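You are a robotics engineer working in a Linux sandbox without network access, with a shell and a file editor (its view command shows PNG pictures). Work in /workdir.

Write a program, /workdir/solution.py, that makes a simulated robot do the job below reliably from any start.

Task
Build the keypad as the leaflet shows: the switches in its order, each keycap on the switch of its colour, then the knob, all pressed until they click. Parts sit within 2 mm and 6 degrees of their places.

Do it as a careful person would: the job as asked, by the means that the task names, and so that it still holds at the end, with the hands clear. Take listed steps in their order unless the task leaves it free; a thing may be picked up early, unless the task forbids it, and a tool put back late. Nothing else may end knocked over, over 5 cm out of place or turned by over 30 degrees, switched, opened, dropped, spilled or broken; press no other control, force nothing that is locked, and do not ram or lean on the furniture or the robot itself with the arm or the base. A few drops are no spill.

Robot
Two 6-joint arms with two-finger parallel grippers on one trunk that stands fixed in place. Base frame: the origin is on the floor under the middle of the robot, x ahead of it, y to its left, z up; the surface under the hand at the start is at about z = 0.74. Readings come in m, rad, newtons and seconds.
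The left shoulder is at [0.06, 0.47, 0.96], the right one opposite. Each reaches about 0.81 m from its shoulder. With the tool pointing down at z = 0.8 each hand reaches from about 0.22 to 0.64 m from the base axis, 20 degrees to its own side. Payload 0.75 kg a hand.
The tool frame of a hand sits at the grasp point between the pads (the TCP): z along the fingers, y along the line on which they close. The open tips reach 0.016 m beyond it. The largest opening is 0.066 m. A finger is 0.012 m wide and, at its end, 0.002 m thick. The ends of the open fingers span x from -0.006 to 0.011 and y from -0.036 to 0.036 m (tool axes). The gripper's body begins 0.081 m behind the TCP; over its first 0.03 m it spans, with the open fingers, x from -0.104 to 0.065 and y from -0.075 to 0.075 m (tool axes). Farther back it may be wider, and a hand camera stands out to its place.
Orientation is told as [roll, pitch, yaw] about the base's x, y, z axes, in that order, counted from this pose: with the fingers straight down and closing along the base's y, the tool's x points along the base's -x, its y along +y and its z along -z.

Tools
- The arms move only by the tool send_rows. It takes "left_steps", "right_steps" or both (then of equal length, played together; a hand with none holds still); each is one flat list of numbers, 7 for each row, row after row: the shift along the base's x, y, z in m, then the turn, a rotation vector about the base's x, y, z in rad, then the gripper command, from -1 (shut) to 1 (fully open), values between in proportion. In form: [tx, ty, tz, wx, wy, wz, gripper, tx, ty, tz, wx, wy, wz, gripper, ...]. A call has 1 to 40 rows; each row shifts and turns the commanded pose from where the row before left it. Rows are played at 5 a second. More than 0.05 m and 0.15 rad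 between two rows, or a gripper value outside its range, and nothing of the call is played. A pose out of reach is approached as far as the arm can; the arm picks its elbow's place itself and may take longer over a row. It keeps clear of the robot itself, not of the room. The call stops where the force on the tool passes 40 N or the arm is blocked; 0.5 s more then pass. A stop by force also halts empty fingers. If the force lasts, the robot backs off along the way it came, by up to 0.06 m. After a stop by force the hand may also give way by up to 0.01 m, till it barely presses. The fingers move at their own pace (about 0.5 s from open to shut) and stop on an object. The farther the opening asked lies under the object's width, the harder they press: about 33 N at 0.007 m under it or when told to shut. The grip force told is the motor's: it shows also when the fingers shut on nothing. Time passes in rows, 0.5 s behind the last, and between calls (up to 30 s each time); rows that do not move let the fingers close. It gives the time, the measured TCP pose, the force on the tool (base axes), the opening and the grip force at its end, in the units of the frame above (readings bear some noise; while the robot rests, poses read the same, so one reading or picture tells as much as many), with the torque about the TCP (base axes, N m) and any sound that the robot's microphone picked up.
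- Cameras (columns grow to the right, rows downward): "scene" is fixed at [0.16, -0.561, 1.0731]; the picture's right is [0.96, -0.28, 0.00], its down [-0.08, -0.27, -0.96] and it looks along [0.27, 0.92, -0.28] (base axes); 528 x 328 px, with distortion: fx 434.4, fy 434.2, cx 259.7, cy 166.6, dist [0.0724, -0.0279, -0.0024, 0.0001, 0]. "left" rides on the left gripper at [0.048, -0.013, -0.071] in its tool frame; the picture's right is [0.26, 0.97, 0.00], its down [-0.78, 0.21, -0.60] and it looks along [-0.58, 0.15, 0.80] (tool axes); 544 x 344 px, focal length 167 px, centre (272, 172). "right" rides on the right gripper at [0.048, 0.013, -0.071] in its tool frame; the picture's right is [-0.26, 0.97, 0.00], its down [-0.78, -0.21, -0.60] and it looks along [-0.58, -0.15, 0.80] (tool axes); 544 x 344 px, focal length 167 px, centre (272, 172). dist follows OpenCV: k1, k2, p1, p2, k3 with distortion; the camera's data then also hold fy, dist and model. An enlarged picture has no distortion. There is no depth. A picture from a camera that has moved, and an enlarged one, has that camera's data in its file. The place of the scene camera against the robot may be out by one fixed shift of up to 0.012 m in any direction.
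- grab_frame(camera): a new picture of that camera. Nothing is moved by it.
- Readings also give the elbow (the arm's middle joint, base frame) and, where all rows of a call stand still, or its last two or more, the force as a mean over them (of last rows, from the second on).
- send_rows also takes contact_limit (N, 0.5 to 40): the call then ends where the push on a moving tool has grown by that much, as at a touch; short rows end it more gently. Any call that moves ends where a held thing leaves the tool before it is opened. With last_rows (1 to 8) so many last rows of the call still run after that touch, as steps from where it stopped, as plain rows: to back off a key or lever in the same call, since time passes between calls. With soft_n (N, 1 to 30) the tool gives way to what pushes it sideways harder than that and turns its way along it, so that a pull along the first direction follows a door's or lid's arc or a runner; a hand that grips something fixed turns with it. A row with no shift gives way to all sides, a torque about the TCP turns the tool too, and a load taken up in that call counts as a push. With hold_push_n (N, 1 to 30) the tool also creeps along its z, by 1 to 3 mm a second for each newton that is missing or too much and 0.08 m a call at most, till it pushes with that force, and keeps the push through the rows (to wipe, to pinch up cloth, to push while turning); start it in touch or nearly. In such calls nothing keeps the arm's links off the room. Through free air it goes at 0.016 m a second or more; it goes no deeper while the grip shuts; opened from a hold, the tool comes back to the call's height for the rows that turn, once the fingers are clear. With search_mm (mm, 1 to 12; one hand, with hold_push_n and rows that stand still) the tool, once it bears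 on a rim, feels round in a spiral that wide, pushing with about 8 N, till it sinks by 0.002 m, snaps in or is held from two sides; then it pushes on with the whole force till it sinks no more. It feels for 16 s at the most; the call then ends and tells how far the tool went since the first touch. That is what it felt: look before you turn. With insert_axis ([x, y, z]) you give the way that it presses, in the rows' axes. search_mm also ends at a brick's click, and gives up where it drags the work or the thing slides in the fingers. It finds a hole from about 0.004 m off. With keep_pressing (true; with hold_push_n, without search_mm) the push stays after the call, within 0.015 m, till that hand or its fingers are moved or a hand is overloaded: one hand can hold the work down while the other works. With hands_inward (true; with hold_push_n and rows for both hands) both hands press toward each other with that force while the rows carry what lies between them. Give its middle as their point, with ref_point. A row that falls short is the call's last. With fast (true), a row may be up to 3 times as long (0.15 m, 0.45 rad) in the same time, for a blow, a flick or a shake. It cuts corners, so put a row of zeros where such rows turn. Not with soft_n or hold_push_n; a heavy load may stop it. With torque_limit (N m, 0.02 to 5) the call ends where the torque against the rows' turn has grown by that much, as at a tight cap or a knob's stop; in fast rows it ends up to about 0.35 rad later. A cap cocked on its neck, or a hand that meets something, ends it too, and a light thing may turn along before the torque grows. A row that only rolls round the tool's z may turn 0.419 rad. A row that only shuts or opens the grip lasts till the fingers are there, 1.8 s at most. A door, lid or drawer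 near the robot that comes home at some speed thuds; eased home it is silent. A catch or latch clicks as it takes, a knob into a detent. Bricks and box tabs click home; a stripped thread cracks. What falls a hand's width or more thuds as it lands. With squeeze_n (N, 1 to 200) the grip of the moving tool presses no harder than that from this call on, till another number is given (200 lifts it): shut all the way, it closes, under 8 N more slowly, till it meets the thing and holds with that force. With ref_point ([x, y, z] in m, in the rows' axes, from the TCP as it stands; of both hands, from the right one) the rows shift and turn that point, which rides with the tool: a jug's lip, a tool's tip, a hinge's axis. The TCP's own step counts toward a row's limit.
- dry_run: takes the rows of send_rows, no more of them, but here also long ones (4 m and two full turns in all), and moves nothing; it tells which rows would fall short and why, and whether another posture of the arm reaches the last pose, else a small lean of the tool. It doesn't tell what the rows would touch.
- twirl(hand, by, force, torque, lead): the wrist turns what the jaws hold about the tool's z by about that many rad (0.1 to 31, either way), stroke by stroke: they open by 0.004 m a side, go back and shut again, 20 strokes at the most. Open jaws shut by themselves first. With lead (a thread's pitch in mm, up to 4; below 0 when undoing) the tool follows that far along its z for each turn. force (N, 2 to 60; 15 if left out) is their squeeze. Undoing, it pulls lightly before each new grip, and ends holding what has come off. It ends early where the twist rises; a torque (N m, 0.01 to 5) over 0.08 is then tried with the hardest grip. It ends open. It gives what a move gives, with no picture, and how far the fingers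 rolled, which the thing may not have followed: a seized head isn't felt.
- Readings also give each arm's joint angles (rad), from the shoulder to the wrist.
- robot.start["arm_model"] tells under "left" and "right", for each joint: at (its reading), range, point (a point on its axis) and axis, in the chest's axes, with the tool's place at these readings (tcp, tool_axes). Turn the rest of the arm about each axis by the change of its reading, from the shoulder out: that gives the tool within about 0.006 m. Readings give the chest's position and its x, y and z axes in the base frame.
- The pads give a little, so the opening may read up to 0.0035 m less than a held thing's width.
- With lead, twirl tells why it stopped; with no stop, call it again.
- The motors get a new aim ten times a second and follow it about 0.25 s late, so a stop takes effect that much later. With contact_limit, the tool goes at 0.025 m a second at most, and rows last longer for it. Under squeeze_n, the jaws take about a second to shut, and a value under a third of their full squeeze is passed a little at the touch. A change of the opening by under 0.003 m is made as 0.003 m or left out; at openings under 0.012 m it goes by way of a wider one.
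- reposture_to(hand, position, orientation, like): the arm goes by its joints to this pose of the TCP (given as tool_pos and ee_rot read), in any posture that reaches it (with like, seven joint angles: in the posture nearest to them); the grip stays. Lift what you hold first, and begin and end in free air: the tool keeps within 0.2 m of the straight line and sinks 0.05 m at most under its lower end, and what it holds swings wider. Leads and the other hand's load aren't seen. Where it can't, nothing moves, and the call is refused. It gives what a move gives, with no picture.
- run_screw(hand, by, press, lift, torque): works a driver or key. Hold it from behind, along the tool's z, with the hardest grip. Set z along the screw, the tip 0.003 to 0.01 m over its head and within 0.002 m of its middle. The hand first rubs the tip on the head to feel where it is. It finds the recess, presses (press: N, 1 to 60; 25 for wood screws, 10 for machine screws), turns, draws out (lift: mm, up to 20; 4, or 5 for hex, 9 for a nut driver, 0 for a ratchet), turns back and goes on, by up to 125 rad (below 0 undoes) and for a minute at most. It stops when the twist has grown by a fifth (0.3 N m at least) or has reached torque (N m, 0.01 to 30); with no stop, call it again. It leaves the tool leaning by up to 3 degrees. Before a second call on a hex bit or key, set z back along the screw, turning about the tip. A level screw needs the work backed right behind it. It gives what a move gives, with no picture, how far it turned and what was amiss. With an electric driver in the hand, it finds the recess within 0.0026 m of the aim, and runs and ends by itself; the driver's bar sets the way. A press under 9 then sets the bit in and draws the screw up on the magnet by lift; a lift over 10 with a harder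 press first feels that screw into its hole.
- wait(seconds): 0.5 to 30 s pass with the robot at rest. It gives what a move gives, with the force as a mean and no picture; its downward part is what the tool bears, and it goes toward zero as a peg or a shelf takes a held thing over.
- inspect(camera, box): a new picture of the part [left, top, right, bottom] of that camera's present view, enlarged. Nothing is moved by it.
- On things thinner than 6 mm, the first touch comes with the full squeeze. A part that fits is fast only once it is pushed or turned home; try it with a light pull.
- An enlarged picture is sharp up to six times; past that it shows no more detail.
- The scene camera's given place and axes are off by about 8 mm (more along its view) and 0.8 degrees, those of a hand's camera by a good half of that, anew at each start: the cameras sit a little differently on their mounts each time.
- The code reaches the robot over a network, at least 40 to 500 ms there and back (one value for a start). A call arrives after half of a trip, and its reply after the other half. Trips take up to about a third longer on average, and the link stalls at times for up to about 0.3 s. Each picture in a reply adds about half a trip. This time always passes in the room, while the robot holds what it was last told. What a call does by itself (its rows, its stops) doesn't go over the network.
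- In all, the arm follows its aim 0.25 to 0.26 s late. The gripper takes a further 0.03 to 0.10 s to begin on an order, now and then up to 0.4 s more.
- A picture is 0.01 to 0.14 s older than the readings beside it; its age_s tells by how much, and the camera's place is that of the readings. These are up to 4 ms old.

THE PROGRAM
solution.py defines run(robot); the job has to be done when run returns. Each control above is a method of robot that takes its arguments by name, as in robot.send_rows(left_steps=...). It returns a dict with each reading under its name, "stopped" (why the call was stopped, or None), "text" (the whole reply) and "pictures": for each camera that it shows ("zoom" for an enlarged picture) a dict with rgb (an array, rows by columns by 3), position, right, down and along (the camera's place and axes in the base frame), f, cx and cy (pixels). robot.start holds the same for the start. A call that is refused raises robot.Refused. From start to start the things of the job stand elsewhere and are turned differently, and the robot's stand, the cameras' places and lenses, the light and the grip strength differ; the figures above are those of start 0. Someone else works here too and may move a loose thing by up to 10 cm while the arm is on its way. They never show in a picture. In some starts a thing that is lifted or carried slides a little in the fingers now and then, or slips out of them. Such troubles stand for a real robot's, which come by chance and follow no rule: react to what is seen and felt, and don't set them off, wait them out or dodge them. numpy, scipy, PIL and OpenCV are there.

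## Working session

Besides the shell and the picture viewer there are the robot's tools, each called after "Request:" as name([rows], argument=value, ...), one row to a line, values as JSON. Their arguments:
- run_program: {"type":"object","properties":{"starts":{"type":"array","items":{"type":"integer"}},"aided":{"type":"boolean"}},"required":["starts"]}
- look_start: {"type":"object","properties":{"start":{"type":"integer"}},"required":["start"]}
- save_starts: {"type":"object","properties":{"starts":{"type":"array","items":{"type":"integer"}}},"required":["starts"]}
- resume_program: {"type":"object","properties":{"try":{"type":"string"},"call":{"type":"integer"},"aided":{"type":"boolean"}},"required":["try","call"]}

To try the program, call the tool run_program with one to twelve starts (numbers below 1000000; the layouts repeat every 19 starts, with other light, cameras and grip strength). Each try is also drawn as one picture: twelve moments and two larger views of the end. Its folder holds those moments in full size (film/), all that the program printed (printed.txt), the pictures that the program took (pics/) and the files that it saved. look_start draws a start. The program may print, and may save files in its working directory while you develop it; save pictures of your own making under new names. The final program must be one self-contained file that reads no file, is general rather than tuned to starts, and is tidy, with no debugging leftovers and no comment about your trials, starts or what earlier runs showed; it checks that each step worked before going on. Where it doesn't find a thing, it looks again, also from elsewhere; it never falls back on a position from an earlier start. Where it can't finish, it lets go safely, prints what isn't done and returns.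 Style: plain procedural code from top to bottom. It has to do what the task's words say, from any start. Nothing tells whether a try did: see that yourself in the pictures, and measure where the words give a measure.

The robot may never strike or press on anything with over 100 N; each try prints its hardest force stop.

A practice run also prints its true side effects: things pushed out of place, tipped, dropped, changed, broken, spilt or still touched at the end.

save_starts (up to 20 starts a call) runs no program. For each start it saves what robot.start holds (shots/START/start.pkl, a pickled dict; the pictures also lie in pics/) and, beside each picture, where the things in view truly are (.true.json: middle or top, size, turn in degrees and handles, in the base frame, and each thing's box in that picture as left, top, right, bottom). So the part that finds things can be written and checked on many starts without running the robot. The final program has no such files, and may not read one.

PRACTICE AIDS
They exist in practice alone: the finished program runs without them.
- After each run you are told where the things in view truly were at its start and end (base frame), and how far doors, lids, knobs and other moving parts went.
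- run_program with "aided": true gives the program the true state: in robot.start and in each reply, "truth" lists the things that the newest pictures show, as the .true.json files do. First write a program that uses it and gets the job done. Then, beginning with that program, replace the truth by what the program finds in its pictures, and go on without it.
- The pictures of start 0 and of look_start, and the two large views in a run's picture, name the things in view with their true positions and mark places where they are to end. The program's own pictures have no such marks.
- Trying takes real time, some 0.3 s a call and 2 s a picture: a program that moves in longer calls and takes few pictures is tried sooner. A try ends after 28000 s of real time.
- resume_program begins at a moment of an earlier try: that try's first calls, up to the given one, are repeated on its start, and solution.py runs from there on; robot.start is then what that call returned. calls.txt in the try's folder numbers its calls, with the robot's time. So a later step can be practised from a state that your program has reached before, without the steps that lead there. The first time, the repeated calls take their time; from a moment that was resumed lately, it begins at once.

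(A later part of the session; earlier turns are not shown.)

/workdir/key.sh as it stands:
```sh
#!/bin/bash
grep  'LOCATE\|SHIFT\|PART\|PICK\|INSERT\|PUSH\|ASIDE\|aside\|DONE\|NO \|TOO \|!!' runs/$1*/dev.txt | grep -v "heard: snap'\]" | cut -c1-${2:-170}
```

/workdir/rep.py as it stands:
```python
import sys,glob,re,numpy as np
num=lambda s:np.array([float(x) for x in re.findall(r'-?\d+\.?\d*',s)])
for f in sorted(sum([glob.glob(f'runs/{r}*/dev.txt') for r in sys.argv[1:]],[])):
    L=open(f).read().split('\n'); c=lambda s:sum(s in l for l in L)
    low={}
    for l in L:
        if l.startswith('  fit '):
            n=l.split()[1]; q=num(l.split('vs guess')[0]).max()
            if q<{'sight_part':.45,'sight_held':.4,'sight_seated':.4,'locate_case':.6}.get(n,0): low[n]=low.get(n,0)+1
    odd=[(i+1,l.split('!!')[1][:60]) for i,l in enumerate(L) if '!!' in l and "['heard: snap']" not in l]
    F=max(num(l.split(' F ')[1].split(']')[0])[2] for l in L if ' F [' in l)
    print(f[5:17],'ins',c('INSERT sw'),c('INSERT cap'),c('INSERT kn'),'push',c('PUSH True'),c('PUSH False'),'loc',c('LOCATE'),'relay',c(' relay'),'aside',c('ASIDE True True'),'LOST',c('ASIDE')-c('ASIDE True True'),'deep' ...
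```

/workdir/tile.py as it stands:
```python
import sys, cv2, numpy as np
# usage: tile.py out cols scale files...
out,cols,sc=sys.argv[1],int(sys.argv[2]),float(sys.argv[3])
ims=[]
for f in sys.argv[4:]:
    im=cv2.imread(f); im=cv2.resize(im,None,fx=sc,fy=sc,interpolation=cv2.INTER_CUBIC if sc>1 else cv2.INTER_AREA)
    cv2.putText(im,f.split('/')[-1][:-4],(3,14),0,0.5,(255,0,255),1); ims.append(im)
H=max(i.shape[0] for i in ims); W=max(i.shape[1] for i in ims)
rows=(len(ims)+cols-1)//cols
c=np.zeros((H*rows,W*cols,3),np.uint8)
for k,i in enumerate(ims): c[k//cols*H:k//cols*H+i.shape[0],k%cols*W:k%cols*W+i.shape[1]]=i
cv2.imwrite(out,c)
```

Request:
run_program(starts=[304,307,308,309,310,312,314,316,317,318,320,322])

```text
start 304: the program ran to its end; ended at 709 s after 629 calls; force stops 0; side effects: none; picture: runs/043_start304/film.png
truly, at the start (base frame, m): keypad case middle [0.396, 0.113, 0.756], turned -94.0 degrees; green key switch middle [0.438, 0.294, 0.748], turned -66.0 degrees; green keycap middle [0.453, 0.225, 0.746], turned -94.0 degrees; red key switch middle [0.333, 0.227, 0.748], turned 85.0 degrees; red keycap middle [0.308, 0.415, 0.746], turned -62.0 degrees; white key switch middle [0.465, 0.118, 0.748], turned 155.0 degrees; white keycap middle [0.523, 0.367, 0.746], turned -74.0 degrees; blue key switch middle [0.385, 0.219, 0.748], turned 118.0 degrees; blue keycap middle [0.335, 0.294, 0.746], turned 16.0 degrees; yellow key switch middle [0.469, -0.069, 0.748], turned -143.0 degrees; yellow keycap middle [0.285, 0.26, 0.746], turned 0.0 degrees; keypad knob middle [0.476, 0.178, 0.748], turned 121.0 degrees; keypad leaflet middle [0.711, 0.221, 0.873], turned -78.0 degrees
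truly, at the end (base frame, m): keypad case middle [0.397, 0.115, 0.756], turned -92.0 degrees; green key switch middle [0.401, 0.17, 0.762], turned -94.0 degrees; green keycap middle [0.401, 0.17, 0.772], turned 177.0 degrees; red key switch middle [0.4, 0.151, 0.762], turned -2.0 degrees; red keycap middle [0.4, 0.151, 0.772], turned -93.0 degrees; white key switch middle [0.399, 0.132, 0.762], turned 87.0 degrees; white keycap middle [0.399, 0.132, 0.772], turned -2.0 degrees; blue key switch middle [0.398, 0.113, 0.762], turned 89.0 degrees; blue keycap middle [0.398, 0.113, 0.772], turned -2.0 degrees; yellow key switch middle [0.398, 0.094, 0.762], turned 178.0 degrees; yellow keycap middle [0.398, 0.094, 0.772], turned -92.0 degrees; keypad knob middle [0.396, 0.059, 0.769], turned 116.0 degrees; speaker volume knob middle [0.625, -0.445, 0.91], turned to 0.0 degrees (shut 0.0, open 270.0)
truly, parts that move: speaker volume knob turns from 0 (shut) to 270 (open) degrees: 0 at the start, 0 to 0 on the way, 0 at the end
The keypad is built.

start 307: the program ran to its end; ended at 788 s after 585 calls; force stops 0; side effects: none; picture: runs/043_start307/film.png
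truly, at the start (base frame, m): keypad case middle [0.385, 0.07, 0.756], turned 82.0 degrees; green key switch middle [0.585, 0.114, 0.748], turned -48.0 degrees; green keycap middle [0.39, 0.346, 0.746], turned 50.0 degrees; red key switch middle [0.491, -0.065, 0.748], turned -126.0 degrees; red keycap middle [0.571, 0.156, 0.746], turned -43.0 degrees; white key switch middle [0.494, 0.11, 0.748], turned -133.0 degrees; white keycap middle [0.596, 0.387, 0.746], turned -166.0 degrees; blue key switch middle [0.537, 0.091, 0.748], turned -145.0 degrees; blue keycap middle [0.536, 0.371, 0.746], turned -96.0 degrees; yellow key switch middle [0.344, -0.122, 0.748], turned -20.0 degrees; yellow keycap middle [0.417, 0.25, 0.746], turned 46.0 degrees; keypad knob middle [0.571, 0.231, 0.748], turned 143.0 degrees; keypad leaflet middle [0.759, 0.129, 0.873], turned -83.0 degrees
truly, at the end (base frame, m): keypad case middle [0.386, 0.072, 0.756], turned 81.0 degrees; green key switch middle [0.375, 0.018, 0.762], turned -99.0 degrees; green keycap middle [0.375, 0.018, 0.772], turned -8.0 degrees; red key switch middle [0.378, 0.036, 0.762], turned 171.0 degrees; red keycap middle [0.378, 0.036, 0.772], turned -99.0 degrees; white key switch middle [0.381, 0.055, 0.762], turned 171.0 degrees; white keycap middle [0.381, 0.055, 0.772], turned -99.0 degrees; blue keycap middle [0.384, 0.074, 0.772], turned -99.0 degrees; yellow key switch middle [0.387, 0.093, 0.762], turned -9.0 degrees; yellow keycap middle [0.387, 0.093, 0.772], turned -9.0 degrees; keypad knob middle [0.392, 0.127, 0.769], turned 105.0 degrees
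truly, parts that move: speaker volume knob turns from 0 (shut) to 270 (open) degrees: 0 at the start, 0 to 0 on the way, 0 at the end
The keypad is built.

start 308: the program ran to its end; ended at 677 s after 576 calls; force stops 0; side effects: none; picture: runs/043_start308/film.png
truly, at the start (base frame, m): keypad case middle [0.237, 0.037, 0.756], turned 87.0 degrees; green key switch middle [0.23, -0.077, 0.748], turned -166.0 degrees; green keycap middle [0.449, 0.266, 0.746], turned 75.0 degrees; red key switch middle [0.398, 0.185, 0.748], turned -36.0 degrees; red keycap middle [0.318, 0.156, 0.746], turned -53.0 degrees; white key switch middle [0.336, 0.053, 0.748], turned -85.0 degrees; white keycap middle [0.288, 0.369, 0.746], turned 161.0 degrees; blue key switch middle [0.332, 0.214, 0.748], turned 105.0 degrees; blue keycap middle [0.264, 0.313, 0.746], turned -103.0 degrees; yellow key switch middle [0.456, 0.093, 0.748], turned 72.0 degrees; yellow keycap middle [0.348, 0.108, 0.746], turned -47.0 degrees; keypad knob middle [0.32, 0.012, 0.748], turned 66.0 degrees; keypad leaflet middle [0.622, 0.106, 0.873], turned -102.0 degrees
truly, at the end (base frame, m): keypad case middle [0.277, 0.036, 0.756], turned 85.0 degrees; green keycap middle [0.27, -0.018, 0.772], turned 85.0 degrees; red key switch middle [0.272, 0.001, 0.762], turned -95.0 degrees; red keycap middle [0.272, 0.001, 0.772], turned -95.0 degrees; white key switch middle [0.273, 0.02, 0.762], turned -5.0 degrees; white keycap middle [0.273, 0.02, 0.772], turned 175.0 degrees; blue key switch middle [0.275, 0.039, 0.762], turned 85.0 degrees; blue keycap middle [0.275, 0.039, 0.772], turned 175.0 degrees; yellow key switch middle [0.277, 0.058, 0.762], turned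 175.0 degrees; yellow keycap middle [0.277, 0.058, 0.772], turned -95.0 degrees; keypad knob middle [0.28, 0.092, 0.769], turned 73.0 degrees; speaker volume knob middle [0.525, -0.495, 0.91], turned to 0.0 degrees (shut 0.0, open 270.0); black speaker middle [0.522, -0.545, 0.825], turned -93.0 degrees
truly, parts that move: speaker volume knob turns from 0 (shut) to 270 (open) degrees: 0 at the start, 0 to 0 on the way, 0 at the end
The keypad is built.

start 309: the program ran to its end; ended at 916 s after 662 calls; force stops 0; side effects: none; picture: runs/043_start309/film.png
truly, at the start (base frame, m): keypad case middle [0.45, 0.027, 0.756], turned -167.0 degrees; green key switch middle [0.403, 0.312, 0.748], turned 174.0 degrees; green keycap middle [0.541, -0.073, 0.746], turned 164.0 degrees; red key switch middle [0.422, 0.127, 0.748], turned -14.0 degrees; red keycap middle [0.506, 0.242, 0.746], turned -4.0 degrees; white key switch middle [0.336, -0.005, 0.748], turned -128.0 degrees; white keycap middle [0.503, 0.109, 0.746], turned -77.0 degrees; blue key switch middle [0.321, -0.068, 0.748], turned -126.0 degrees; blue keycap middle [0.475, 0.153, 0.746], turned 140.0 degrees; yellow key switch middle [0.479, -0.052, 0.748], turned 97.0 degrees; yellow keycap middle [0.621, 0.019, 0.746], turned 165.0 degrees; keypad knob middle [0.447, 0.22, 0.748], turned -92.0 degrees; keypad leaflet middle [0.769, 0.126, 0.873], turned -97.0 degrees
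truly, at the end (base frame, m): keypad case middle [0.41, 0.052, 0.756], turned -168.0 degrees; green key switch middle [0.465, 0.061, 0.762], turned 12.0 degrees; green keycap middle [0.465, 0.061, 0.772], turned 102.0 degrees; red key switch middle [0.446, 0.057, 0.762], turned 12.0 degrees; red keycap middle [0.446, 0.057, 0.772], turned 12.0 degrees; white key switch middle [0.427, 0.053, 0.762], turned -168.0 degrees; white keycap middle [0.427, 0.053, 0.772], turned -78.0 degrees; blue keycap middle [0.409, 0.049, 0.772], turned -168.0 degrees; yellow key switch middle [0.39, 0.045, 0.762], turned -168.0 degrees; yellow keycap middle [0.39, 0.045, 0.772], turned 102.0 degrees; keypad knob middle [0.356, 0.038, 0.769], turned -114.0 degrees
The keypad is built.

start 310: the program ran to its end; ended at 714 s after 604 calls; force stops 0; side effects: none; picture: runs/043_start310/film.png
truly, at the start (base frame, m): keypad case middle [0.365, 0.163, 0.756], turned -172.0 degrees; green key switch middle [0.391, 0.099, 0.748], turned -43.0 degrees; green keycap middle [0.295, 0.022, 0.746], turned 112.0 degrees; red key switch middle [0.25, 0.264, 0.748], turned -112.0 degrees; red keycap middle [0.447, 0.248, 0.746], turned -2.0 degrees; white key switch middle [0.329, 0.066, 0.748], turned 39.0 degrees; white keycap middle [0.229, 0.037, 0.746], turned 43.0 degrees; blue key switch middle [0.345, -0.032, 0.748], turned 2.0 degrees; blue keycap middle [0.245, 0.159, 0.746], turned -167.0 degrees; yellow key switch middle [0.403, 0.058, 0.748], turned 117.0 degrees; yellow keycap middle [0.479, -0.016, 0.746], turned 174.0 degrees; keypad knob middle [0.418, 0.297, 0.748], turned -168.0 degrees; keypad leaflet middle [0.639, 0.182, 0.873], turned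 -96.0 degrees
truly, at the end (base frame, m): keypad case middle [0.364, 0.163, 0.756], turned -175.0 degrees; green key switch middle [0.419, 0.166, 0.762], turned 5.0 degrees; green keycap middle [0.419, 0.166, 0.772], turned -174.0 degrees; red key switch middle [0.4, 0.165, 0.762], turned -85.0 degrees; red keycap middle [0.4, 0.165, 0.772], turned 6.0 degrees; white key switch middle [0.381, 0.163, 0.762], turned 96.0 degrees; white keycap middle [0.381, 0.163, 0.772], turned 6.0 degrees; blue key switch middle [0.362, 0.161, 0.762], turned 97.0 degrees; blue keycap middle [0.362, 0.161, 0.772], turned -174.0 degrees; yellow key switch middle [0.343, 0.159, 0.762], turned -174.0 degrees; yellow keycap middle [0.343, 0.159, 0.772], turned -84.0 degrees; keypad knob middle [0.308, 0.156, 0.769], turned 168.0 degrees; speaker volume knob middle [0.575, -0.495, 0.91], turned to 0.0 degrees (shut 0.0, open 270.0)
truly, parts that move: speaker volume knob turns from 0 (shut) to 270 (open) degrees: 0 at the start, 0 to 0 on the way, 0 at the end
The keypad is built.

start 312: the program ran to its end; ended at 308 s after 219 calls; force stops 0; side effects: none; picture: runs/043_start312/film.png
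truly, at the start (base frame, m): keypad case middle [0.338, 0.14, 0.756], turned 163.0 degrees; green key switch middle [0.424, -0.047, 0.748], turned 71.0 degrees; green keycap middle [0.313, 0.361, 0.746], turned -75.0 degrees; red keycap middle [0.462, 0.101, 0.746], turned -62.0 degrees; white key switch middle [0.373, 0.298, 0.748], turned 102.0 degrees; white keycap middle [0.299, 0.054, 0.746], turned -71.0 degrees; blue key switch middle [0.396, 0.06, 0.748], turned 54.0 degrees; blue keycap middle [0.466, 0.165, 0.746], turned -71.0 degrees; yellow key switch middle [0.473, -0.114, 0.748], turned -82.0 degrees; yellow keycap middle [0.349, 0.066, 0.746], turned -105.0 degrees; keypad knob middle [0.28, 0.238, 0.748], turned 38.0 degrees; keypad leaflet middle [0.711, 0.13, 0.873], turned -99.0 degrees
truly, at the end (base frame, m): keypad case middle [0.338, 0.14, 0.756], turned 163.0 degrees; green key switch middle [0.389, 0.121, 0.764], turned 73.0 degrees; green keycap middle [0.313, 0.361, 0.746], turned -75.0 degrees; red key switch middle [0.552, 0.072, 0.748], turned -33.0 degrees; red keycap middle [0.462, 0.101, 0.746], turned -62.0 degrees; white key switch middle [0.373, 0.298, 0.748], turned 102.0 degrees; white keycap middle [0.299, 0.054, 0.746], turned -71.0 degrees; blue key switch middle [0.396, 0.06, 0.748], turned 54.0 degrees; blue keycap middle [0.466, 0.165, 0.746], turned -71.0 degrees; yellow key switch middle [0.473, -0.114, 0.748], turned -82.0 degrees; yellow keycap middle [0.349, 0.066, 0.746], turned -105.0 degrees; keypad knob middle [0.28, 0.238, 0.748], turned 38.0 degrees; speaker volume knob middle [0.625, -0.495, 0.91], turned to 0.0 degrees (shut 0.0, open 270.0)
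truly, parts that move: speaker volume knob turns from 0 (shut) to 270 (open) degrees: 0 at the start, 0 to 0 on the way, 0 at the end
Not done: green switch, red switch, white switch, blue switch, yellow switch, green cap, red cap, white cap, blue cap, yellow cap, black knob.

start 314: the program ran to its end; ended at 708 s after 589 calls; force stops 0; side effects: none; picture: runs/043_start314/film.png
truly, at the start (base frame, m): keypad case middle [0.503, 0.22, 0.756], turned 117.0 degrees; green key switch middle [0.417, 0.05, 0.748], turned 100.0 degrees; green keycap middle [0.375, 0.167, 0.746], turned -108.0 degrees; red key switch middle [0.319, -0.068, 0.748], turned -25.0 degrees; red keycap middle [0.395, 0.245, 0.746], turned -93.0 degrees; white key switch middle [0.378, 0.048, 0.748], turned 118.0 degrees; white keycap middle [0.309, 0.028, 0.746], turned -54.0 degrees; blue key switch middle [0.352, -0.029, 0.748], turned 45.0 degrees; blue keycap middle [0.56, 0.379, 0.746], turned -156.0 degrees; yellow key switch middle [0.529, -0.032, 0.748], turned -141.0 degrees; yellow keycap middle [0.602, 0.178, 0.746], turned -71.0 degrees; keypad knob middle [0.313, 0.24, 0.748], turned 117.0 degrees
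truly, at the end (base frame, m): keypad case middle [0.501, 0.223, 0.756], turned 117.0 degrees; green key switch middle [0.524, 0.173, 0.762], turned 116.0 degrees; green keycap middle [0.524, 0.173, 0.772], turned -154.0 degrees; red key switch middle [0.516, 0.19, 0.762], turned 26.0 degrees; red keycap middle [0.516, 0.19, 0.772], turned -153.0 degrees; white key switch middle [0.507, 0.207, 0.762], turned 116.0 degrees; white keycap middle [0.507, 0.207, 0.772], turned -65.0 degrees; blue key switch middle [0.499, 0.224, 0.762], turned -152.0 degrees; blue keycap middle [0.499, 0.224, 0.772], turned -64.0 degrees; yellow key switch middle [0.49, 0.241, 0.762], turned -153.0 degrees; yellow keycap middle [0.49, 0.241, 0.772], turned 27.0 degrees; keypad knob middle [0.475, 0.272, 0.769], turned 130.0 degrees
truly, parts that move: speaker volume knob turns from 0 (shut) to 270 (open) degrees: 0 at the start, 0 to 0 on the way, 0 at the end
The keypad is built.

start 316: the program ran to its end; ended at 848 s after 674 calls; force stops 0; side effects: none; picture: runs/043_start316/film.png
truly, at the start (base frame, m): keypad case middle [0.346, -0.006, 0.756], turned -176.0 degrees; green key switch middle [0.452, 0.165, 0.748], turned 137.0 degrees; green keycap middle [0.367, 0.426, 0.746], turned 110.0 degrees; red key switch middle [0.323, 0.163, 0.748], turned -132.0 degrees; red keycap middle [0.402, 0.18, 0.746], turned 81.0 degrees; white key switch middle [0.411, -0.072, 0.748], turned 127.0 degrees; white keycap middle [0.529, 0.22, 0.746], turned -158.0 degrees; blue key switch middle [0.285, 0.261, 0.748], turned 5.0 degrees; blue keycap middle [0.265, 0.204, 0.746], turned -137.0 degrees; yellow key switch middle [0.573, -0.073, 0.748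], turned 35.0 degrees; yellow keycap middle [0.542, 0.32, 0.746], turned -111.0 degrees; keypad knob middle [0.492, 0.005, 0.748], turned -136.0 degrees; keypad leaflet middle [0.726, 0.129, 0.873], turned -92.0 degrees
truly, at the end (base frame, m): keypad case middle [0.347, -0.009, 0.756], turned -176.0 degrees; green key switch middle [0.402, -0.007, 0.762], turned 4.0 degrees; green keycap middle [0.402, -0.007, 0.772], turned 5.0 degrees; red key switch middle [0.383, -0.008, 0.762], turned 94.0 degrees; red keycap middle [0.383, -0.008, 0.772], turned -86.0 degrees; white key switch middle [0.364, -0.01, 0.762], turned -176.0 degrees; white keycap middle [0.364, -0.01, 0.772], turned 94.0 degrees; blue key switch middle [0.345, -0.011, 0.762], turned -86.0 degrees; blue keycap middle [0.345, -0.011, 0.772], turned -86.0 degrees; yellow key switch middle [0.326, -0.012, 0.762], turned 94.0 degrees; yellow keycap middle [0.326, -0.012, 0.772], turned -176.0 degrees; keypad knob middle [0.291, -0.014, 0.769], turned -138.0 degrees; speaker volume knob middle [0.625, -0.495, 0.91], turned to 0.0 degrees (shut 0.0, open 270.0)
truly, parts that move: speaker volume knob turns from 0 (shut) to 270 (open) degrees: 0 at the start, 0 to 0 on the way, 0 at the end
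The keypad is built.

start 317: the program ran to its end; ended at 720 s after 578 calls; force stops 0; side effects: none; picture: runs/043_start317/film.png
truly, at the start (base frame, m): keypad case middle [0.402, -0.124, 0.756], turned 28.0 degrees; green key switch middle [0.326, -0.261, 0.748], turned -65.0 degrees; green keycap middle [0.316, -0.023, 0.746], turned -103.0 degrees; red key switch middle [0.425, -0.209, 0.748], turned -169.0 degrees; red keycap middle [0.384, 0.018, 0.746], turned -12.0 degrees; white key switch middle [0.507, -0.01, 0.748], turned 51.0 degrees; white keycap middle [0.242, -0.065, 0.746], turned 139.0 degrees; blue key switch middle [0.212, -0.274, 0.748], turned -153.0 degrees; blue keycap middle [0.255, -0.167, 0.746], turned -95.0 degrees; yellow key switch middle [0.287, -0.325, 0.748], turned -47.0 degrees; yellow keycap middle [0.548, -0.193, 0.746], turned 136.0 degrees; keypad knob middle [0.303, -0.078, 0.748], turned -7.0 degrees; keypad leaflet middle [0.601, -0.354, 0.873], turned -139.0 degrees
truly, at the end (base frame, m): keypad case middle [0.399, -0.129, 0.756], turned 29.0 degrees; green keycap middle [0.35, -0.154, 0.772], turned -151.0 degrees; red key switch middle [0.367, -0.145, 0.762], turned -151.0 degrees; red keycap middle [0.367, -0.145, 0.772], turned 119.0 degrees; white key switch middle [0.383, -0.136, 0.762], turned 29.0 degrees; white keycap middle [0.383, -0.136, 0.772], turned -151.0 degrees; blue keycap middle [0.4, -0.126, 0.772], turned -61.0 degrees; yellow keycap middle [0.416, -0.117, 0.772], turned 29.0 degrees; keypad knob middle [0.447, -0.1, 0.769], turned -32.0 degrees; keypad leaflet middle [0.601, -0.354, 0.873], turned -139.0 degrees
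The keypad is built.

start 318: the program ran to its end; ended at 623 s after 574 calls; force stops 1, the hardest at 40 N; side effects: none; picture: runs/043_start318/film.png
truly, at the start (base frame, m): keypad case middle [0.421, 0.156, 0.756], turned 118.0 degrees; green key switch middle [0.348, 0.017, 0.748], turned 16.0 degrees; green keycap middle [0.442, 0.362, 0.746], turned 180.0 degrees; red key switch middle [0.285, 0.166, 0.748], turned -111.0 degrees; red keycap middle [0.3, 0.34, 0.746], turned -23.0 degrees; white key switch middle [0.332, 0.129, 0.748], turned 80.0 degrees; white keycap middle [0.326, 0.186, 0.746], turned -84.0 degrees; blue key switch middle [0.264, 0.282, 0.748], turned -128.0 degrees; blue keycap middle [0.238, 0.377, 0.746], turned -28.0 degrees; yellow key switch middle [0.319, -0.044, 0.748], turned 100.0 degrees; yellow keycap middle [0.396, 0.286, 0.746], turned -106.0 degrees; keypad knob middle [0.352, 0.323, 0.748], turned -123.0 degrees; keypad leaflet middle [0.597, 0.245, 0.873], turned -91.0 degrees
truly, at the end (base frame, m): keypad case middle [0.417, 0.16, 0.756], turned 116.0 degrees; green key switch middle [0.44, 0.11, 0.762], turned 26.0 degrees; green keycap middle [0.44, 0.11, 0.772], turned -63.0 degrees; red key switch middle [0.431, 0.127, 0.762], turned -154.0 degrees; red keycap middle [0.431, 0.127, 0.772], turned -63.0 degrees; white key switch middle [0.423, 0.144, 0.762], turned 26.0 degrees; white keycap middle [0.423, 0.144, 0.772], turned -64.0 degrees; blue key switch middle [0.414, 0.161, 0.762], turned -154.0 degrees; blue keycap middle [0.414, 0.161, 0.772], turned -63.0 degrees; yellow key switch middle [0.406, 0.178, 0.762], turned 116.0 degrees; yellow keycap middle [0.406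, 0.178, 0.772], turned -153.0 degrees; keypad knob middle [0.39, 0.21, 0.769], turned -138.0 degrees; speaker volume knob middle [0.575, -0.445, 0.91], turned to 0.0 degrees (shut 0.0, open 270.0); keypad leaflet middle [0.597, 0.245, 0.873], turned -91.0 degrees; black speaker middle [0.572, -0.495, 0.825], turned -93.0 degrees
truly, parts that move: speaker volume knob turns from 0 (shut) to 270 (open) degrees: 0 at the start, 0 to 0 on the way, 0 at the end
The keypad is built.

start 320: the program ran to its end; ended at 830 s after 535 calls; force stops 0; side effects: none; picture: runs/043_start320/film.png
truly, at the start (base frame, m): keypad case middle [0.452, 0.076, 0.756], turned -178.0 degrees; green key switch middle [0.36, -0.009, 0.748], turned 126.0 degrees; green keycap middle [0.53, 0.279, 0.746], turned -76.0 degrees; red key switch middle [0.41, -0.02, 0.748], turned 52.0 degrees; red keycap middle [0.343, 0.093, 0.746], turned -134.0 degrees; white key switch middle [0.416, 0.155, 0.748], turned 42.0 degrees; white keycap middle [0.409, 0.378, 0.746], turned -119.0 degrees; blue key switch middle [0.366, 0.273, 0.748], turned 32.0 degrees; blue keycap middle [0.502, 0.146, 0.746], turned -83.0 degrees; yellow key switch middle [0.273, 0.278, 0.748], turned 60.0 degrees; yellow keycap middle [0.359, 0.177, 0.746], turned -179.0 degrees; keypad knob middle [0.379, 0.223, 0.748], turned 168.0 degrees; keypad leaflet middle [0.689, 0.221, 0.873], turned -95.0 degrees
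truly, at the end (base frame, m): keypad case middle [0.452, 0.076, 0.756], turned -178.0 degrees; green key switch middle [0.507, 0.076, 0.762], turned 91.0 degrees; green keycap middle [0.507, 0.076, 0.772], turned -87.0 degrees; red key switch middle [0.488, 0.075, 0.762], turned 91.0 degrees; red keycap middle [0.488, 0.075, 0.772], turned 92.0 degrees; white key switch middle [0.469, 0.075, 0.762], turned -89.0 degrees; white keycap middle [0.469, 0.075, 0.772], turned -89.0 degrees; blue key switch middle [0.45, 0.074, 0.762], turned 91.0 degrees; blue keycap middle [0.45, 0.074, 0.772], turned -88.0 degrees; yellow key switch middle [0.431, 0.074, 0.762], turned 91.0 degrees; yellow keycap middle [0.431, 0.074, 0.772], turned 92.0 degrees; keypad knob middle [0.396, 0.073, 0.769], turned 144.0 degrees; speaker volume knob middle [0.625, -0.445, 0.91], turned to 0.0 degrees (shut 0.0, open 270.0)
truly, parts that move: speaker volume knob turns from 0 (shut) to 270 (open) degrees: 0 at the start, 0 to 0 on the way, 0 at the end
The keypad is built.

start 322: the program ran to its end; ended at 682 s after 550 calls; force stops 0; side effects: none; picture: runs/043_start322/film.png
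truly, at the start (base frame, m): keypad case middle [0.481, 0.105, 0.756], turned -179.0 degrees; green key switch middle [0.442, 0.175, 0.748], turned 104.0 degrees; green keycap middle [0.555, 0.237, 0.746], turned -25.0 degrees; red key switch middle [0.377, 0.008, 0.748], turned 44.0 degrees; red keycap middle [0.421, 0.376, 0.746], turned -161.0 degrees; white key switch middle [0.342, -0.049, 0.748], turned 90.0 degrees; white keycap middle [0.479, 0.21, 0.746], turned 99.0 degrees; blue key switch middle [0.444, 0.298, 0.748], turned 130.0 degrees; blue keycap middle [0.38, 0.317, 0.746], turned 110.0 degrees; yellow key switch middle [0.515, 0.166, 0.748], turned -157.0 degrees; yellow keycap middle [0.416, -0.029, 0.746], turned -100.0 degrees; keypad knob middle [0.371, 0.099, 0.748], turned -64.0 degrees
truly, at the end (base frame, m): keypad case middle [0.48, 0.106, 0.756], turned -180.0 degrees; green key switch middle [0.535, 0.105, 0.762], turned 1.0 degrees; green keycap middle [0.535, 0.105, 0.772], turned 1.0 degrees; red key switch middle [0.515, 0.104, 0.762], turned 0.0 degrees; red keycap middle [0.515, 0.104, 0.772], turned 91.0 degrees; white key switch middle [0.496, 0.104, 0.762], turned -179.0 degrees; white keycap middle [0.496, 0.104, 0.772], turned -89.0 degrees; blue key switch middle [0.477, 0.104, 0.762], turned -179.0 degrees; blue keycap middle [0.477, 0.104, 0.772], turned -180.0 degrees; yellow key switch middle [0.458, 0.104, 0.762], turned -90.0 degrees; yellow keycap middle [0.458, 0.104, 0.772], turned 2.0 degrees; keypad knob middle [0.424, 0.104, 0.769], turned -56.0 degrees
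truly, parts that move: speaker volume knob turns from 0 (shut) to 270 (open) degrees: 0 at the start, 0 to 0 on the way, 0 at the end
The keypad is built.
```

```bash
cd /workdir && python3 rep.py 043 | cut -c1-260; ./key.sh 043_start312 | head -30
```

```text
043_start304 ins 5 5 3 push 4 0 loc 13 relay 2 aside 1 LOST 0 deep 0 no 0 case 1 shift 0 Fmax 25.2 {'sight_part': 1}
043_start307 ins 6 5 1 push 2 0 loc 13 relay 2 aside 2 LOST 0 deep 0 no 0 case 2 shift 0 Fmax 24.3 {}
043_start308 ins 6 5 1 push 3 0 loc 11 relay 0 aside 0 LOST 0 deep 0 no 0 case 2 shift 1 Fmax 25.7 {}
043_start309 ins 5 5 1 push 4 0 loc 14 relay 3 aside 3 LOST 0 deep 0 no 0 case 2 shift 1 Fmax 35.9 {}
043_start310 ins 5 5 2 push 3 0 loc 12 relay 1 aside 1 LOST 0 deep 0 no 0 case 1 shift 0 Fmax 25.1 {}
043_start312 ins 1 0 0 push 0 4 loc 3 relay 1 aside 1 LOST 0 deep 0 no 0 case 1 shift 0 Fmax 37.2 {}
043_start314 ins 5 5 1 push 4 0 loc 13 relay 1 aside 1 LOST 0 deep 0 no 0 case 1 shift 0 Fmax 24.7 {'sight_part': 1}
043_start316 ins 5 5 1 push 6 0 loc 14 relay 2 aside 2 LOST 0 deep 0 no 0 case 1 shift 0 Fmax 26.8 {'sight_part': 1}
043_start317 ins 6 5 1 push 2 0 loc 12 relay 1 aside 1 LOST 0 deep 0 no 0 case 2 shift 0 Fmax 27.1 {}
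043_start318 ins 7 6 1 push 3 0 loc 11 relay 0 aside 0 LOST 0 deep 0 no 0 case 1 shift 0 Fmax 30.5 {} (200, " ['stopped in row 2 (left hand): the force on the tool passe")
043_start320 ins 5 5 1 push 2 0 loc 11 relay 0 aside 0 LOST 0 deep 0 no 0 case 1 shift 0 Fmax 23.8 {}
043_start322 ins 5 5 1 push 3 0 loc 11 relay 0 aside 0 LOST 0 deep 0 no 0 case 1 shift 0 Fmax 21.2 {}
LOCATE green switch
  PART green switch [419.17 -57.07] 64 tilt 0
PICK left relay lean 0.39 twist 90 cost 0.46 radius 0.638 tipped 0
ASIDE True True
  aside [324.74  23.57 747.42] [-5.44 -9.43  0.  ] [ 5.73  9.92 -0.  ]
LOCATE green switch
  PART green switch [321.85  28.99] 62 tilt 0
PICK left direct lean 0.0 twist -90 cost 0.37 radius 0.513 tipped 0
  INSERT switch False [-0.35  0.72  1.36 -0.28 -1.14 -0.08]
  PUSH False [ 0.73  1.12 13.01  1.29  1.03  0.24]
  PUSH False [-0.31 -0.54 12.6   1.3   1.64  0.26]
  PUSH False [ 0.76  1.16 13.02  1.11  2.1   0.5 ]
  PUSH False [ 1.17 -0.65 12.98  0.26  1.24  0.54]
LOCATE green switch
```

```bash
cd /workdir && grep -n -B14 -A10 "stopped" runs/043_start318/dev.txt | cut -c1-190
```

```text
186-      creep<<genexpr> l t130.1 at [437.1 129.1 772.8] lag [-4.89  6.82 -3.65  0.39  1.01  0.18] F [-5.8  5.1  1.7] w 14.3
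187-      creep<<genexpr> l t131.2 at [437.7 126.8 768.2] lag [-4.6   6.74 -3.93  0.39  1.01  0.18] F [-4.7  5.3  1.6] w 14.3
188-  fit sight_keypad [0.84] vs guess [ 0.17  0.02  0.25 -0.03  0.   -0.03] tilt [-3.1 -0.   0. ] 0.3
189-     [039]
190-  fit sight_held [0.6  0.36 0.61 0.61] vs guess [-1.63  1.88  4.51 -0.13  0.02  0.02] tilt [-3. -0.  0.] 0.1
191-     [040]
192-  held [ 0.09  0.15  0.6  -0.39  0.8   0.29] width 0.0143
193-  aim miss [ 0.12  0.72  0.    0.03  0.1  -0.26]
194-      creep<<genexpr> l t132.9 at [437.7 125.6 763.2] lag [-4.79  6.53 -3.86  0.34  0.99  0.18] F [-4.9  5.5  1.7] w 14.3
195-  at rim [-0.14  0.35  4.78  0.14 -0.14  0.27] [-4.9  5.5  1.7]
196-      creep<lower l t133.8 at [437.7 125.7 761.2] lag [-4.81  6.99 -3.35  0.39  1.01  0.18] F [-6.7  6.9  2.8] w 14.3
197-      creep<lower l t135.0 at [437.7 125.7 761.2] lag [-4.83  7.35 -0.85  0.39  1.01  0.18] F [-8.1  7.9  6.7] w 14.3
198-  lowered [-0.25  0.4   2.79  0.14 -0.08  0.27] [-8.1  7.9  6.7]
199-      press<insert l t136.0 at [437.7 125.8 761.2] lag [-2.21  5.83  4.26  0.05  0.73  0.32] F [-5.8  7.4 10.9] w 14.3
200:      press<insert l t137.0 at [437.5 125.7 758.9] lag [ 0.23  4.09  7.06 -0.4   0.4   0.41] F [ 0.4 -1.1  1.9] w 14.3 !! ['stopped in row 2 (left hand): the force on the tool passed its
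201-  INSERT switch False [-0.28  0.22  0.49 -0.45  0.04  0.66]
202-      set_opening<let_go l t138.2 at [437.5 125.8 759. ] lag [ 0.03  0.11  0.1   0.05 -0.1  -0.  ] F [ 1.12 -0.87  0.32] w 26.3
203-      sweep<rise l t140.2 at [436.8 126.7 788.9] lag [ -3.18   3.42 -10.63   1.03   0.92   0.09] F [ 0.4 -0.8 -2.3] w 26.3
204-  fit sight_keypad [0.86] vs guess [-0.07 -0.34 -0.34  0.2  -0.38  0.08] tilt [-3. -0.  0.] 0.1
205-     [041]
206-  fit sight_seated [0.87 0.87] vs guess [ 0.03 -0.06 -0.78 -0.25 -0.06  0.82] tilt [-3.2  0.4  0. ] 0.4
207-     [042]
208-  seated switch [ 0.07  0.    1.22 -0.05 -0.26  0.82]
209-      set_opening<push_home l t141.7 at [437.  126.4 790. ] lag [-2.98  3.12 -9.93  1.03  0.92  0.09] F [ 0.89 -1.   -2.74] w 0.0
210-      sweep<run_in l t143.3 at [438.8 132.1 787.7] lag [ 0.9   2.94  3.04  0.05 -0.09 -0.01] F [-5.5  5.4  0.9] w 0.0
```

```bash
cd /workdir && awk '/PICK left direct/{f=1} f' runs/043_start312/dev.txt | grep -v "^     \[" | sed -n 14,112p | cut -c1-175
```

```text
  travel left 0.065 [6, 4, 1]
      sweep<travel l t108.9 at [378.9 112.3 809.6] lag [-4.31  4.29 -9.52  0.39  1.1   0.11] F [ 4.68 -5.85 -2.46] w 14.4
      sweep<run_in l t110.6 at [379.4 112.2 793.1] lag [-7.77  3.23 -0.32 -0.14  1.03  0.19] F [-5.3  5.   1.6] w 14.4
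  fit sight_held [0.62 0.62 0.62 0.62] vs guess [-2.71  1.03  4.59  0.32  0.84  0.06] tilt [-0.9  1.1  0. ] 3.7
  held [-0.73  0.38 -0.03 -0.05  0.89  0.06] width 0.0144
  fit sight_keypad [0.85 0.86 0.86] vs guess [ 0.22  7.96  0.72  0.45  0.64 -1.85] tilt [-0.9  1.1  0. ] 3.7
  fit sight_keypad [0.77 0.78] vs guess [-0.18  0.    0.22  0.18  0.31  0.11] tilt [-0.9  1.1  0. ] 3.7
      sweep<run_in l t113.5 at [386.9 116.1 779. ] lag [-7.34  0.52 -0.35 -0.09  0.79 -0.11] F [-4.9  4.1  1.6] w 14.4
      creep<<genexpr> l t114.7 at [391.3 117.  776.7] lag [-4.32 -1.08  2.27 -0.48  0.34 -0.12] F [-0.9 -1.4  1.8] w 14.4
      creep<<genexpr> l t116.0 at [391.4 117.7 769.7] lag [-3.04 -1.97  2.98 -0.66  0.23 -0.12] F [ 1.1 -1.2  2.8] w 14.4
  fit sight_keypad [0.73] vs guess [-1.1   1.7   0.98 -0.   -0.   -0.11] tilt [-1.3  0.5  0. ] 3.6
  fit sight_held [0.62 0.61 0.62 0.62] vs guess [-2.3   0.41  4.41 -0.39 -0.3  -0.  ] tilt [-1.3  0.5  0. ] 2.6
  held [-0.71  0.37 -0.03 -0.28  0.46  0.06] width 0.0144
  aim miss [-2.01  2.31  0.    0.92  1.12  0.17]
      sweep<run_in l t118.5 at [381.4 123.5 776.5] lag [-6.75  1.63  0.32 -0.29  0.7  -0.02] F [-3.9  3.   2.2] w 14.4
      creep<<genexpr> l t119.7 at [386.7 121.2 773.3] lag [-7.2   2.6  -0.45 -0.18  0.66 -0.02] F [-4.9  5.   1.4] w 14.4
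      creep<<genexpr> l t121.0 at [389.2 121.4 769.1] lag [-6.97  3.84 -0.4  -0.16  0.84 -0.02] F [-4.8  4.5  2.1] w 14.4
  fit sight_keypad [0.74] vs guess [-0.29  0.14  0.03 -0.01 -0.01 -0.05] tilt [-1.3  0.5  0. ] 2.6
  fit sight_held [0.73 0.72 0.63 0.66] vs guess [ 0.12 -0.05 -0.15 -0.57 -0.94 -0.02] tilt [-1.3  0.5  0. ] 2.6
  held [-0.57  0.37 -0.18 -0.42 -0.63  0.05] width 0.0144
  aim miss [-0.74 -1.45  0.    0.09  0.34 -0.24]
      sweep<run_in l t123.5 at [386.1 118.3 781.5] lag [-5.88  1.78  1.89 -0.38  0.45  0.05] F [-2.2  3.1  0.9] w 14.4
      creep<<genexpr> l t124.8 at [387.4 117.1 775.6] lag [-5.22 -1.48  3.32 -0.63  0.18 -0.01] F [0.2 0.5 1.7] w 14.4
      creep<<genexpr> l t126.1 at [389.7 120.6 768.6] lag [-3.99 -1.16  2.74 -0.62  0.05 -0.12] F [ 0.4 -1.1  1.8] w 14.4
  fit sight_keypad [0.76] vs guess [-0.08 -0.08 -0.19 -0.02 -0.01 -0.1 ] tilt [-1.3  0.5  0. ] 2.6
  fit sight_held [0.75 0.66 0.74 0.63] vs guess [ 0.01 -0.02 -0.02 -0.15 -0.14 -0.12] tilt [-1.3  0.5  0. ] 2.8
  held [-0.56  0.36 -0.2  -0.5  -0.82 -0.06] width 0.0144
  aim miss [-0.77 -0.87  0.    0.57  0.87  0.04]
      creep<<genexpr> l t128.2 at [389.9 121.2 765.7] lag [-4.48  0.28  3.71 -0.58  0.16 -0.12] F [ 0.3 -1.5  1.9] w 14.4
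  at rim [-1.43  0.84  6.47 -0.16 -0.97 -0.09] [ 0.3 -1.5  1.9]
      creep<lower l t129.2 at [389.9 121.  764.1] lag [-4.81  0.18  4.61 -0.62  0.05 -0.12] F [-1.6 -0.4  7.5] w 14.4
      creep<lower l t130.3 at [389.9 121.  764. ] lag [-5.16  0.19  7.01 -0.62  0.05 -0.12] F [-4.3  4.3 10. ] w 14.4
  lowered [-1.35  0.75  4.76 -0.16 -1.08 -0.09] [-4.3  4.3 10. ]
      press<insert l t131.4 at [390.  120.9 763.8] lag [-2.82 -1.9  11.31 -1.03 -0.43 -0.17] F [-3.6  2.9 13.2] w 14.4
      press<insert l t132.4 at [390.4 120.6 762.8] lag [-1.28 -3.28 12.56 -1.52 -0.73 -0.2 ] F [-2.3  2.3 12.4] w 14.4
      press<insert l t133.7 at [390.7 120.6 761.8] lag [ 0.47 -4.53 14.49 -1.66 -1.04 -0.23] F [-1.9  2.4 13.4] w 14.4
      press<insert l t134.7 at [390.9 120.5 760.7] lag [ 1.79 -5.66 15.64 -1.99 -1.29 -0.26] F [ 0.6 -0.7 14.2] w 14.4
  pressed False [ 0.6 -0.7 14.2] cmd 10.6
      press<insert l t136.0 at [390.8 120.6 760.6] lag [-4.26 -0.25  3.6  -0.75  0.05 -0.12] F [-1.   0.8  3.3] w 14.4
  INSERT switch False [-0.35  0.72  1.36 -0.28 -1.14 -0.08]
      set_opening<let_go l t137.2 at [390.9 121.  759.8] lag [-4.17  0.16  2.8  -0.73  0.1  -0.12] F [-1.8   0.87  3.54] w 26.5
      sweep<rise l t139.3 at [388.  124.2 781.6] lag [ -9.16   5.71 -14.54   1.1    1.76  -0.13] F [-0.3 -1.  -3.8] w 26.5
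  fit sight_keypad [0.68] vs guess [-0.27 -0.59  0.53 -0.57  0.1  -0.06] tilt [-1.3  0.5  0. ] 2.8
  fit sight_seated [0.55 0.44] vs guess [-0.63  0.24  1.95 -1.57 -1.28  0.37] tilt [-0.7  0.4  0. ] 2.1
  seated switch [-0.67 -0.04  1.95 -0.9  -1.82  0.37]
      set_opening<push_home l t141.3 at [388.9 123.9 782. ] lag [ -8.28   5.44 -13.54   0.82   1.83  -0.24] F [ 0.09 -1.06 -2.92] w 0.0
      sweep<run_in l t143.0 at [383.4 118.8 789.1] lag [-8.18  1.63 -1.38  0.03  0.73 -0.3 ] F [-5.2  4.9  1.1] w 0.0
      creep<<genexpr> l t144.3 at [386.5 120.3 782.6] lag [-8.39  1.89 -1.73  0.03  0.73 -0.01] F [-3.5  3.1  1.1] w 0.0
      creep<<genexpr> l t145.5 at [388.7 120.5 778.9] lag [-8.19  2.43 -0.78  0.08  0.83 -0.01] F [-5.4  4.8  1.2] w 0.0
      creep<<genexpr> l t146.8 at [390.8 121.  773.6] lag [-7.65  3.53 -0.12  0.08  0.83 -0.01] F [-4.9  4.6  1.2] w 0.0
  push from [ 0.03  1.22 14.6   1.69  0.8   0.18]
      creep<lower l t147.8 at [391.1 120.7 771.9] lag [-7.71  3.24  0.68  0.08  0.83 -0.01] F [-6.2  6.   4.9] w 0.0
      creep<lower l t148.9 at [391.5 120.6 772. ] lag [-7.66  3.15  3.28  0.08  0.83 -0.01] F [-8.9  7.7  8.1] w 0.0
      press<push_home l t150.0 at [391.4 120.7 771.8] lag [-5.53  1.41  7.64 -0.51  0.57 -0.13] F [-4.9  5.3 12.7] w 0.0
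      press<push_home l t151.0 at [391.4 120.8 771.6] lag [-3.38 -0.26 11.99 -0.84  0.19 -0.19] F [-8.5  8.4 18.6] w 0.0
      press<push_home l t152.1 at [391.4 120.8 771.6] lag [-1.19 -2.05 16.54 -1.21 -0.3  -0.26] F [-4.3  4.7 23.2] w 0.0
      press<push_home l t153.2 at [391.4 120.8 771.6] lag [ 1.02 -3.85 21.09 -1.64 -0.89 -0.26] F [-2.7  2.2 25.2] w 0.0
      press<push_home l t154.3 at [391.4 120.8 771.6] lag [ 3.21 -5.64 25.64 -2.01 -1.37 -0.33] F [-6.1  6.1 29.2] w 0.0
      press<push_home l t155.3 at [391.5 120.8 771.5] lag [ 5.5  -7.42 30.09 -2.39 -1.86 -0.39] F [-6.   5.9 32.2] w 0.0
      press<push_home l t156.3 at [391.6 120.9 771.8] lag [ 7.69 -9.02 34.72 -3.06 -2.06 -0.09] F [-6.1  7.7 36.2] w 0.0
  pressed False [-6.1  7.7 36.2] cmd 27.799999999999997
      press<push_home l t157.8 at [391.4 120.7 772. ] lag [-7.76  3.17  3.29 -0.19  1.2   0.05] F [-8.1  6.   9.8] w 0.0
  PUSH False [ 0.73  1.12 13.01  1.29  1.03  0.24]
      sweep<rise l t159.7 at [392.  122.3 784.5] lag [ -9.12   7.07 -13.46   0.69   1.72  -0.09] F [ 0.9 -1.1 -2.4] w 0.0
      set_opening<push_home l t161.0 at [393.3 121.2 786.2] lag [ -7.81   5.93 -11.78   0.53   1.35  -0.2 ] F [ 1.96 -2.02 -2.98] w 28.0
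  fit sight_keypad [0.71] vs guess [ 0.27  0.81 -0.13 -0.03 -0.47 -0.09] tilt [-0.7  0.4  0. ] 2.1
  fit sight_seated [0.54 0.54] vs guess [-0.52  0.05  1.1  -2.24 -3.84  0.54] tilt [-0.7  0.9  0. ] 1.8
  seated switch [-0.5  -0.17  3.1  -0.46 -4.43  0.54]
      set_opening<push_home l t163.0 at [393.7 121.3 786.4] lag [ -7.48   6.02 -11.29   0.48   1.25  -0.26] F [ 2.49 -3.13 -2.62] w 0.0
      sweep<run_in l t164.7 at [382.6 120.5 789.4] lag [-7.84  3.66  0.14  0.06  0.76 -0.17] F [-4.9  5.   1.9] w 0.0
      creep<<genexpr> l t166.0 at [387.4 120.2 785. ] lag [-7.19  3.08  1.02  0.06  0.76 -0.  ] F [-4.5  3.8  1.4] w 0.0
      creep<<genexpr> l t167.3 at [388.7 119.8 778.2] lag [-7.    2.16  0.11  0.06  0.76 -0.  ] F [-4.8  3.7  1.3] w 0.0
      creep<<genexpr> l t168.5 at [389.6 120.1 773.8] lag [-7.67  1.57 -0.21 -0.09  0.7  -0.  ] F [-3.8  3.8  1.9] w 0.0
  push from [-0.36 -0.82 14.78  1.41  1.13  0.39]
      creep<lower l t169.6 at [389.5 120.3 771.8] lag [-8.15  1.81  0.3   0.    0.78 -0.  ] F [-6.6  5.8  5.3] w 0.0
      creep<lower l t170.6 at [389.7 120.2 771.8] lag [-8.3   1.72  2.8   0.    0.78 -0.  ] F [-7.   5.4  6.1] w 0.0
      press<push_home l t171.7 at [389.6 120.3 771.7] lag [-6.23  0.02  7.23 -0.37  0.3  -0.06] F [-6.1  4.8 13.1] w 0.0
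      press<push_home l t172.7 at [389.7 120.3 771.6] lag [-3.95 -1.76 11.67 -1.05  0.14 -0.23] F [-8.3  8.2 16.1] w 0.0
      press<push_home l t173.8 at [389.7 120.3 771.6] lag [-1.78 -3.56 16.2  -1.43 -0.33 -0.29] F [-6.5  5.6 19.8] w 0.0
      press<push_home l t174.8 at [389.8 120.3 771.5] lag [ 0.49 -5.36 20.63 -1.81 -0.81 -0.35] F [-4.8  5.9 25.2] w 0.0
      press<push_home l t175.9 at [389.8 120.3 771.5] lag [ 2.65 -7.16 25.17 -2.18 -1.29 -0.41] F [-8.4  7.1 25.7] w 0.0
      press<push_home l t177.0 at [389.8 120.4 771.5] lag [ 4.87 -8.87 29.71 -2.54 -1.6  -0.35] F [-7.6  6.8 29.4] w 0.0
      press<push_home l t178.1 at [389.9 120.5 771.4] lag [  7.14 -10.57  34.14  -2.92  -2.08  -0.41] F [-9.   8.2 34.3] w 0.0
      press<push_home l t179.2 at [390.  120.6 771.4] lag [  8.27 -11.45  36.42  -3.04  -2.16  -0.32] F [-9.7  8.7 35.7] w 0.0
  pressed False [-9.7  8.7 35.7] cmd 30.0
      press<push_home l t180.8 at [389.7 120.3 771.6] lag [-8.22  1.83  2.62  0.01  1.22 -0.11] F [-4.   2.4 12.3] w 0.0
  PUSH False [-0.31 -0.54 12.6   1.3   1.64  0.26]
      sweep<rise l t182.7 at [391.1 121.  785.1] lag [ -8.84   4.76 -13.11   0.67   1.65  -0.07] F [ 1.2 -0.9 -4. ] w 0.0
      set_opening<push_home l t183.9 at [391.3 121.6 786.2] lag [ -8.66   5.31 -12.     0.84   1.76  -0.13] F [-0.58  0.14 -3.26] w 28.0
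  fit sight_keypad [0.7] vs guess [-0.04 -0.42 -0.67  0.1  -0.23 -0.02] tilt [-0.7  0.9  0. ] 1.8
  fit sight_seated [0.54 0.51] vs guess [-0.13 -0.03  1.6  -2.59 -2.16  0.62] tilt [-0.8  1.1  0. ] 2.3
  seated switch [-0.11 -0.08  1.6  -1.46 -3.04  0.62]
      set_opening<push_home l t185.9 at [393.1 120.1 787.2] lag [ -6.86   3.83 -11.53   0.55   1.39  -0.19] F [ 1.54 -2.11 -2.87] w 0.0
      sweep<run_in l t187.6 at [383.4 120.  788.2] lag [-6.21  1.41  0.24 -0.18  0.49 -0.35] F [-4.7  4.7  1.3] w 0.0
      creep<<genexpr> l t188.8 at [385.7 120.2 781.9] lag [-7.03  1.24 -0.47 -0.16  0.54 -0.3 ] F [-5.7  4.7  1. ] w 0.0
      creep<<genexpr> l t190.2 at [388.7 122.  777.3] lag [-6.62  2.93 -0.78 -0.16  0.54 -0.3 ] F [-3.1  3.1  1.2] w 0.0
      creep<<genexpr> l t191.4 at [390.2 121.7 772.5] lag [-6.48  4.39 -0.89 -0.16  0.54 -0.3 ] F [-4.7  4.7  1.8] w 0.0
  push from [-0.48  1.39 13.49  1.35  1.57  0.17]
      creep<lower l t192.4 at [390.9 121.  772.2] lag [-6.14  3.77  1.31 -0.29  0.53 -0.24] F [-5.8  6.   3.8] w 0.0
```

```bash
cd /workdir && ls runs/043_start312/*.jpg | sed -n 19,40p | tr '\n' ' '; f=$(ls runs/043_start312/*sight_seated.jpg | head -2); g=$(ls runs/043_start312/*sight_held.jpg | tail -1); h=$(ls runs/043_start312/*sight_keypad1.jpg | sed -n 5p); python3 tile.py tmp/t.png 2 1.4 $g $h $f
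```

```text
runs/043_start312/019_identify.jpg runs/043_start312/020_sight_part.jpg runs/043_start312/021_sight_part.jpg runs/043_start312/022_sight_held.jpg runs/043_start312/023_sight_keypad.jpg runs/043_start312/023_sight_keypad1.jpg runs/043_start312/024_sight_keypad.jpg runs/043_start312/024_sight_keypad1.jpg runs/043_start312/025_sight_keypad.jpg runs/043_start312/025_sight_keypad1.jpg runs/043_start312/026_sight_held.jpg runs/043_start312/027_sight_keypad.jpg runs/043_start312/027_sight_keypad1.jpg runs/043_start312/028_sight_held.jpg runs/043_start312/029_sight_keypad.jpg runs/043_start312/029_sight_keypad1.jpg runs/043_start312/030_sight_held.jpg runs/043_start312/031_sight_keypad.jpg runs/043_start312/031_sight_keypad1.jpg runs/043_start312/032_sight_seated.jpg runs/043_start312/033_sight_keypad.jpg runs/043_start312/033_sight_keypad1.jpg 
```

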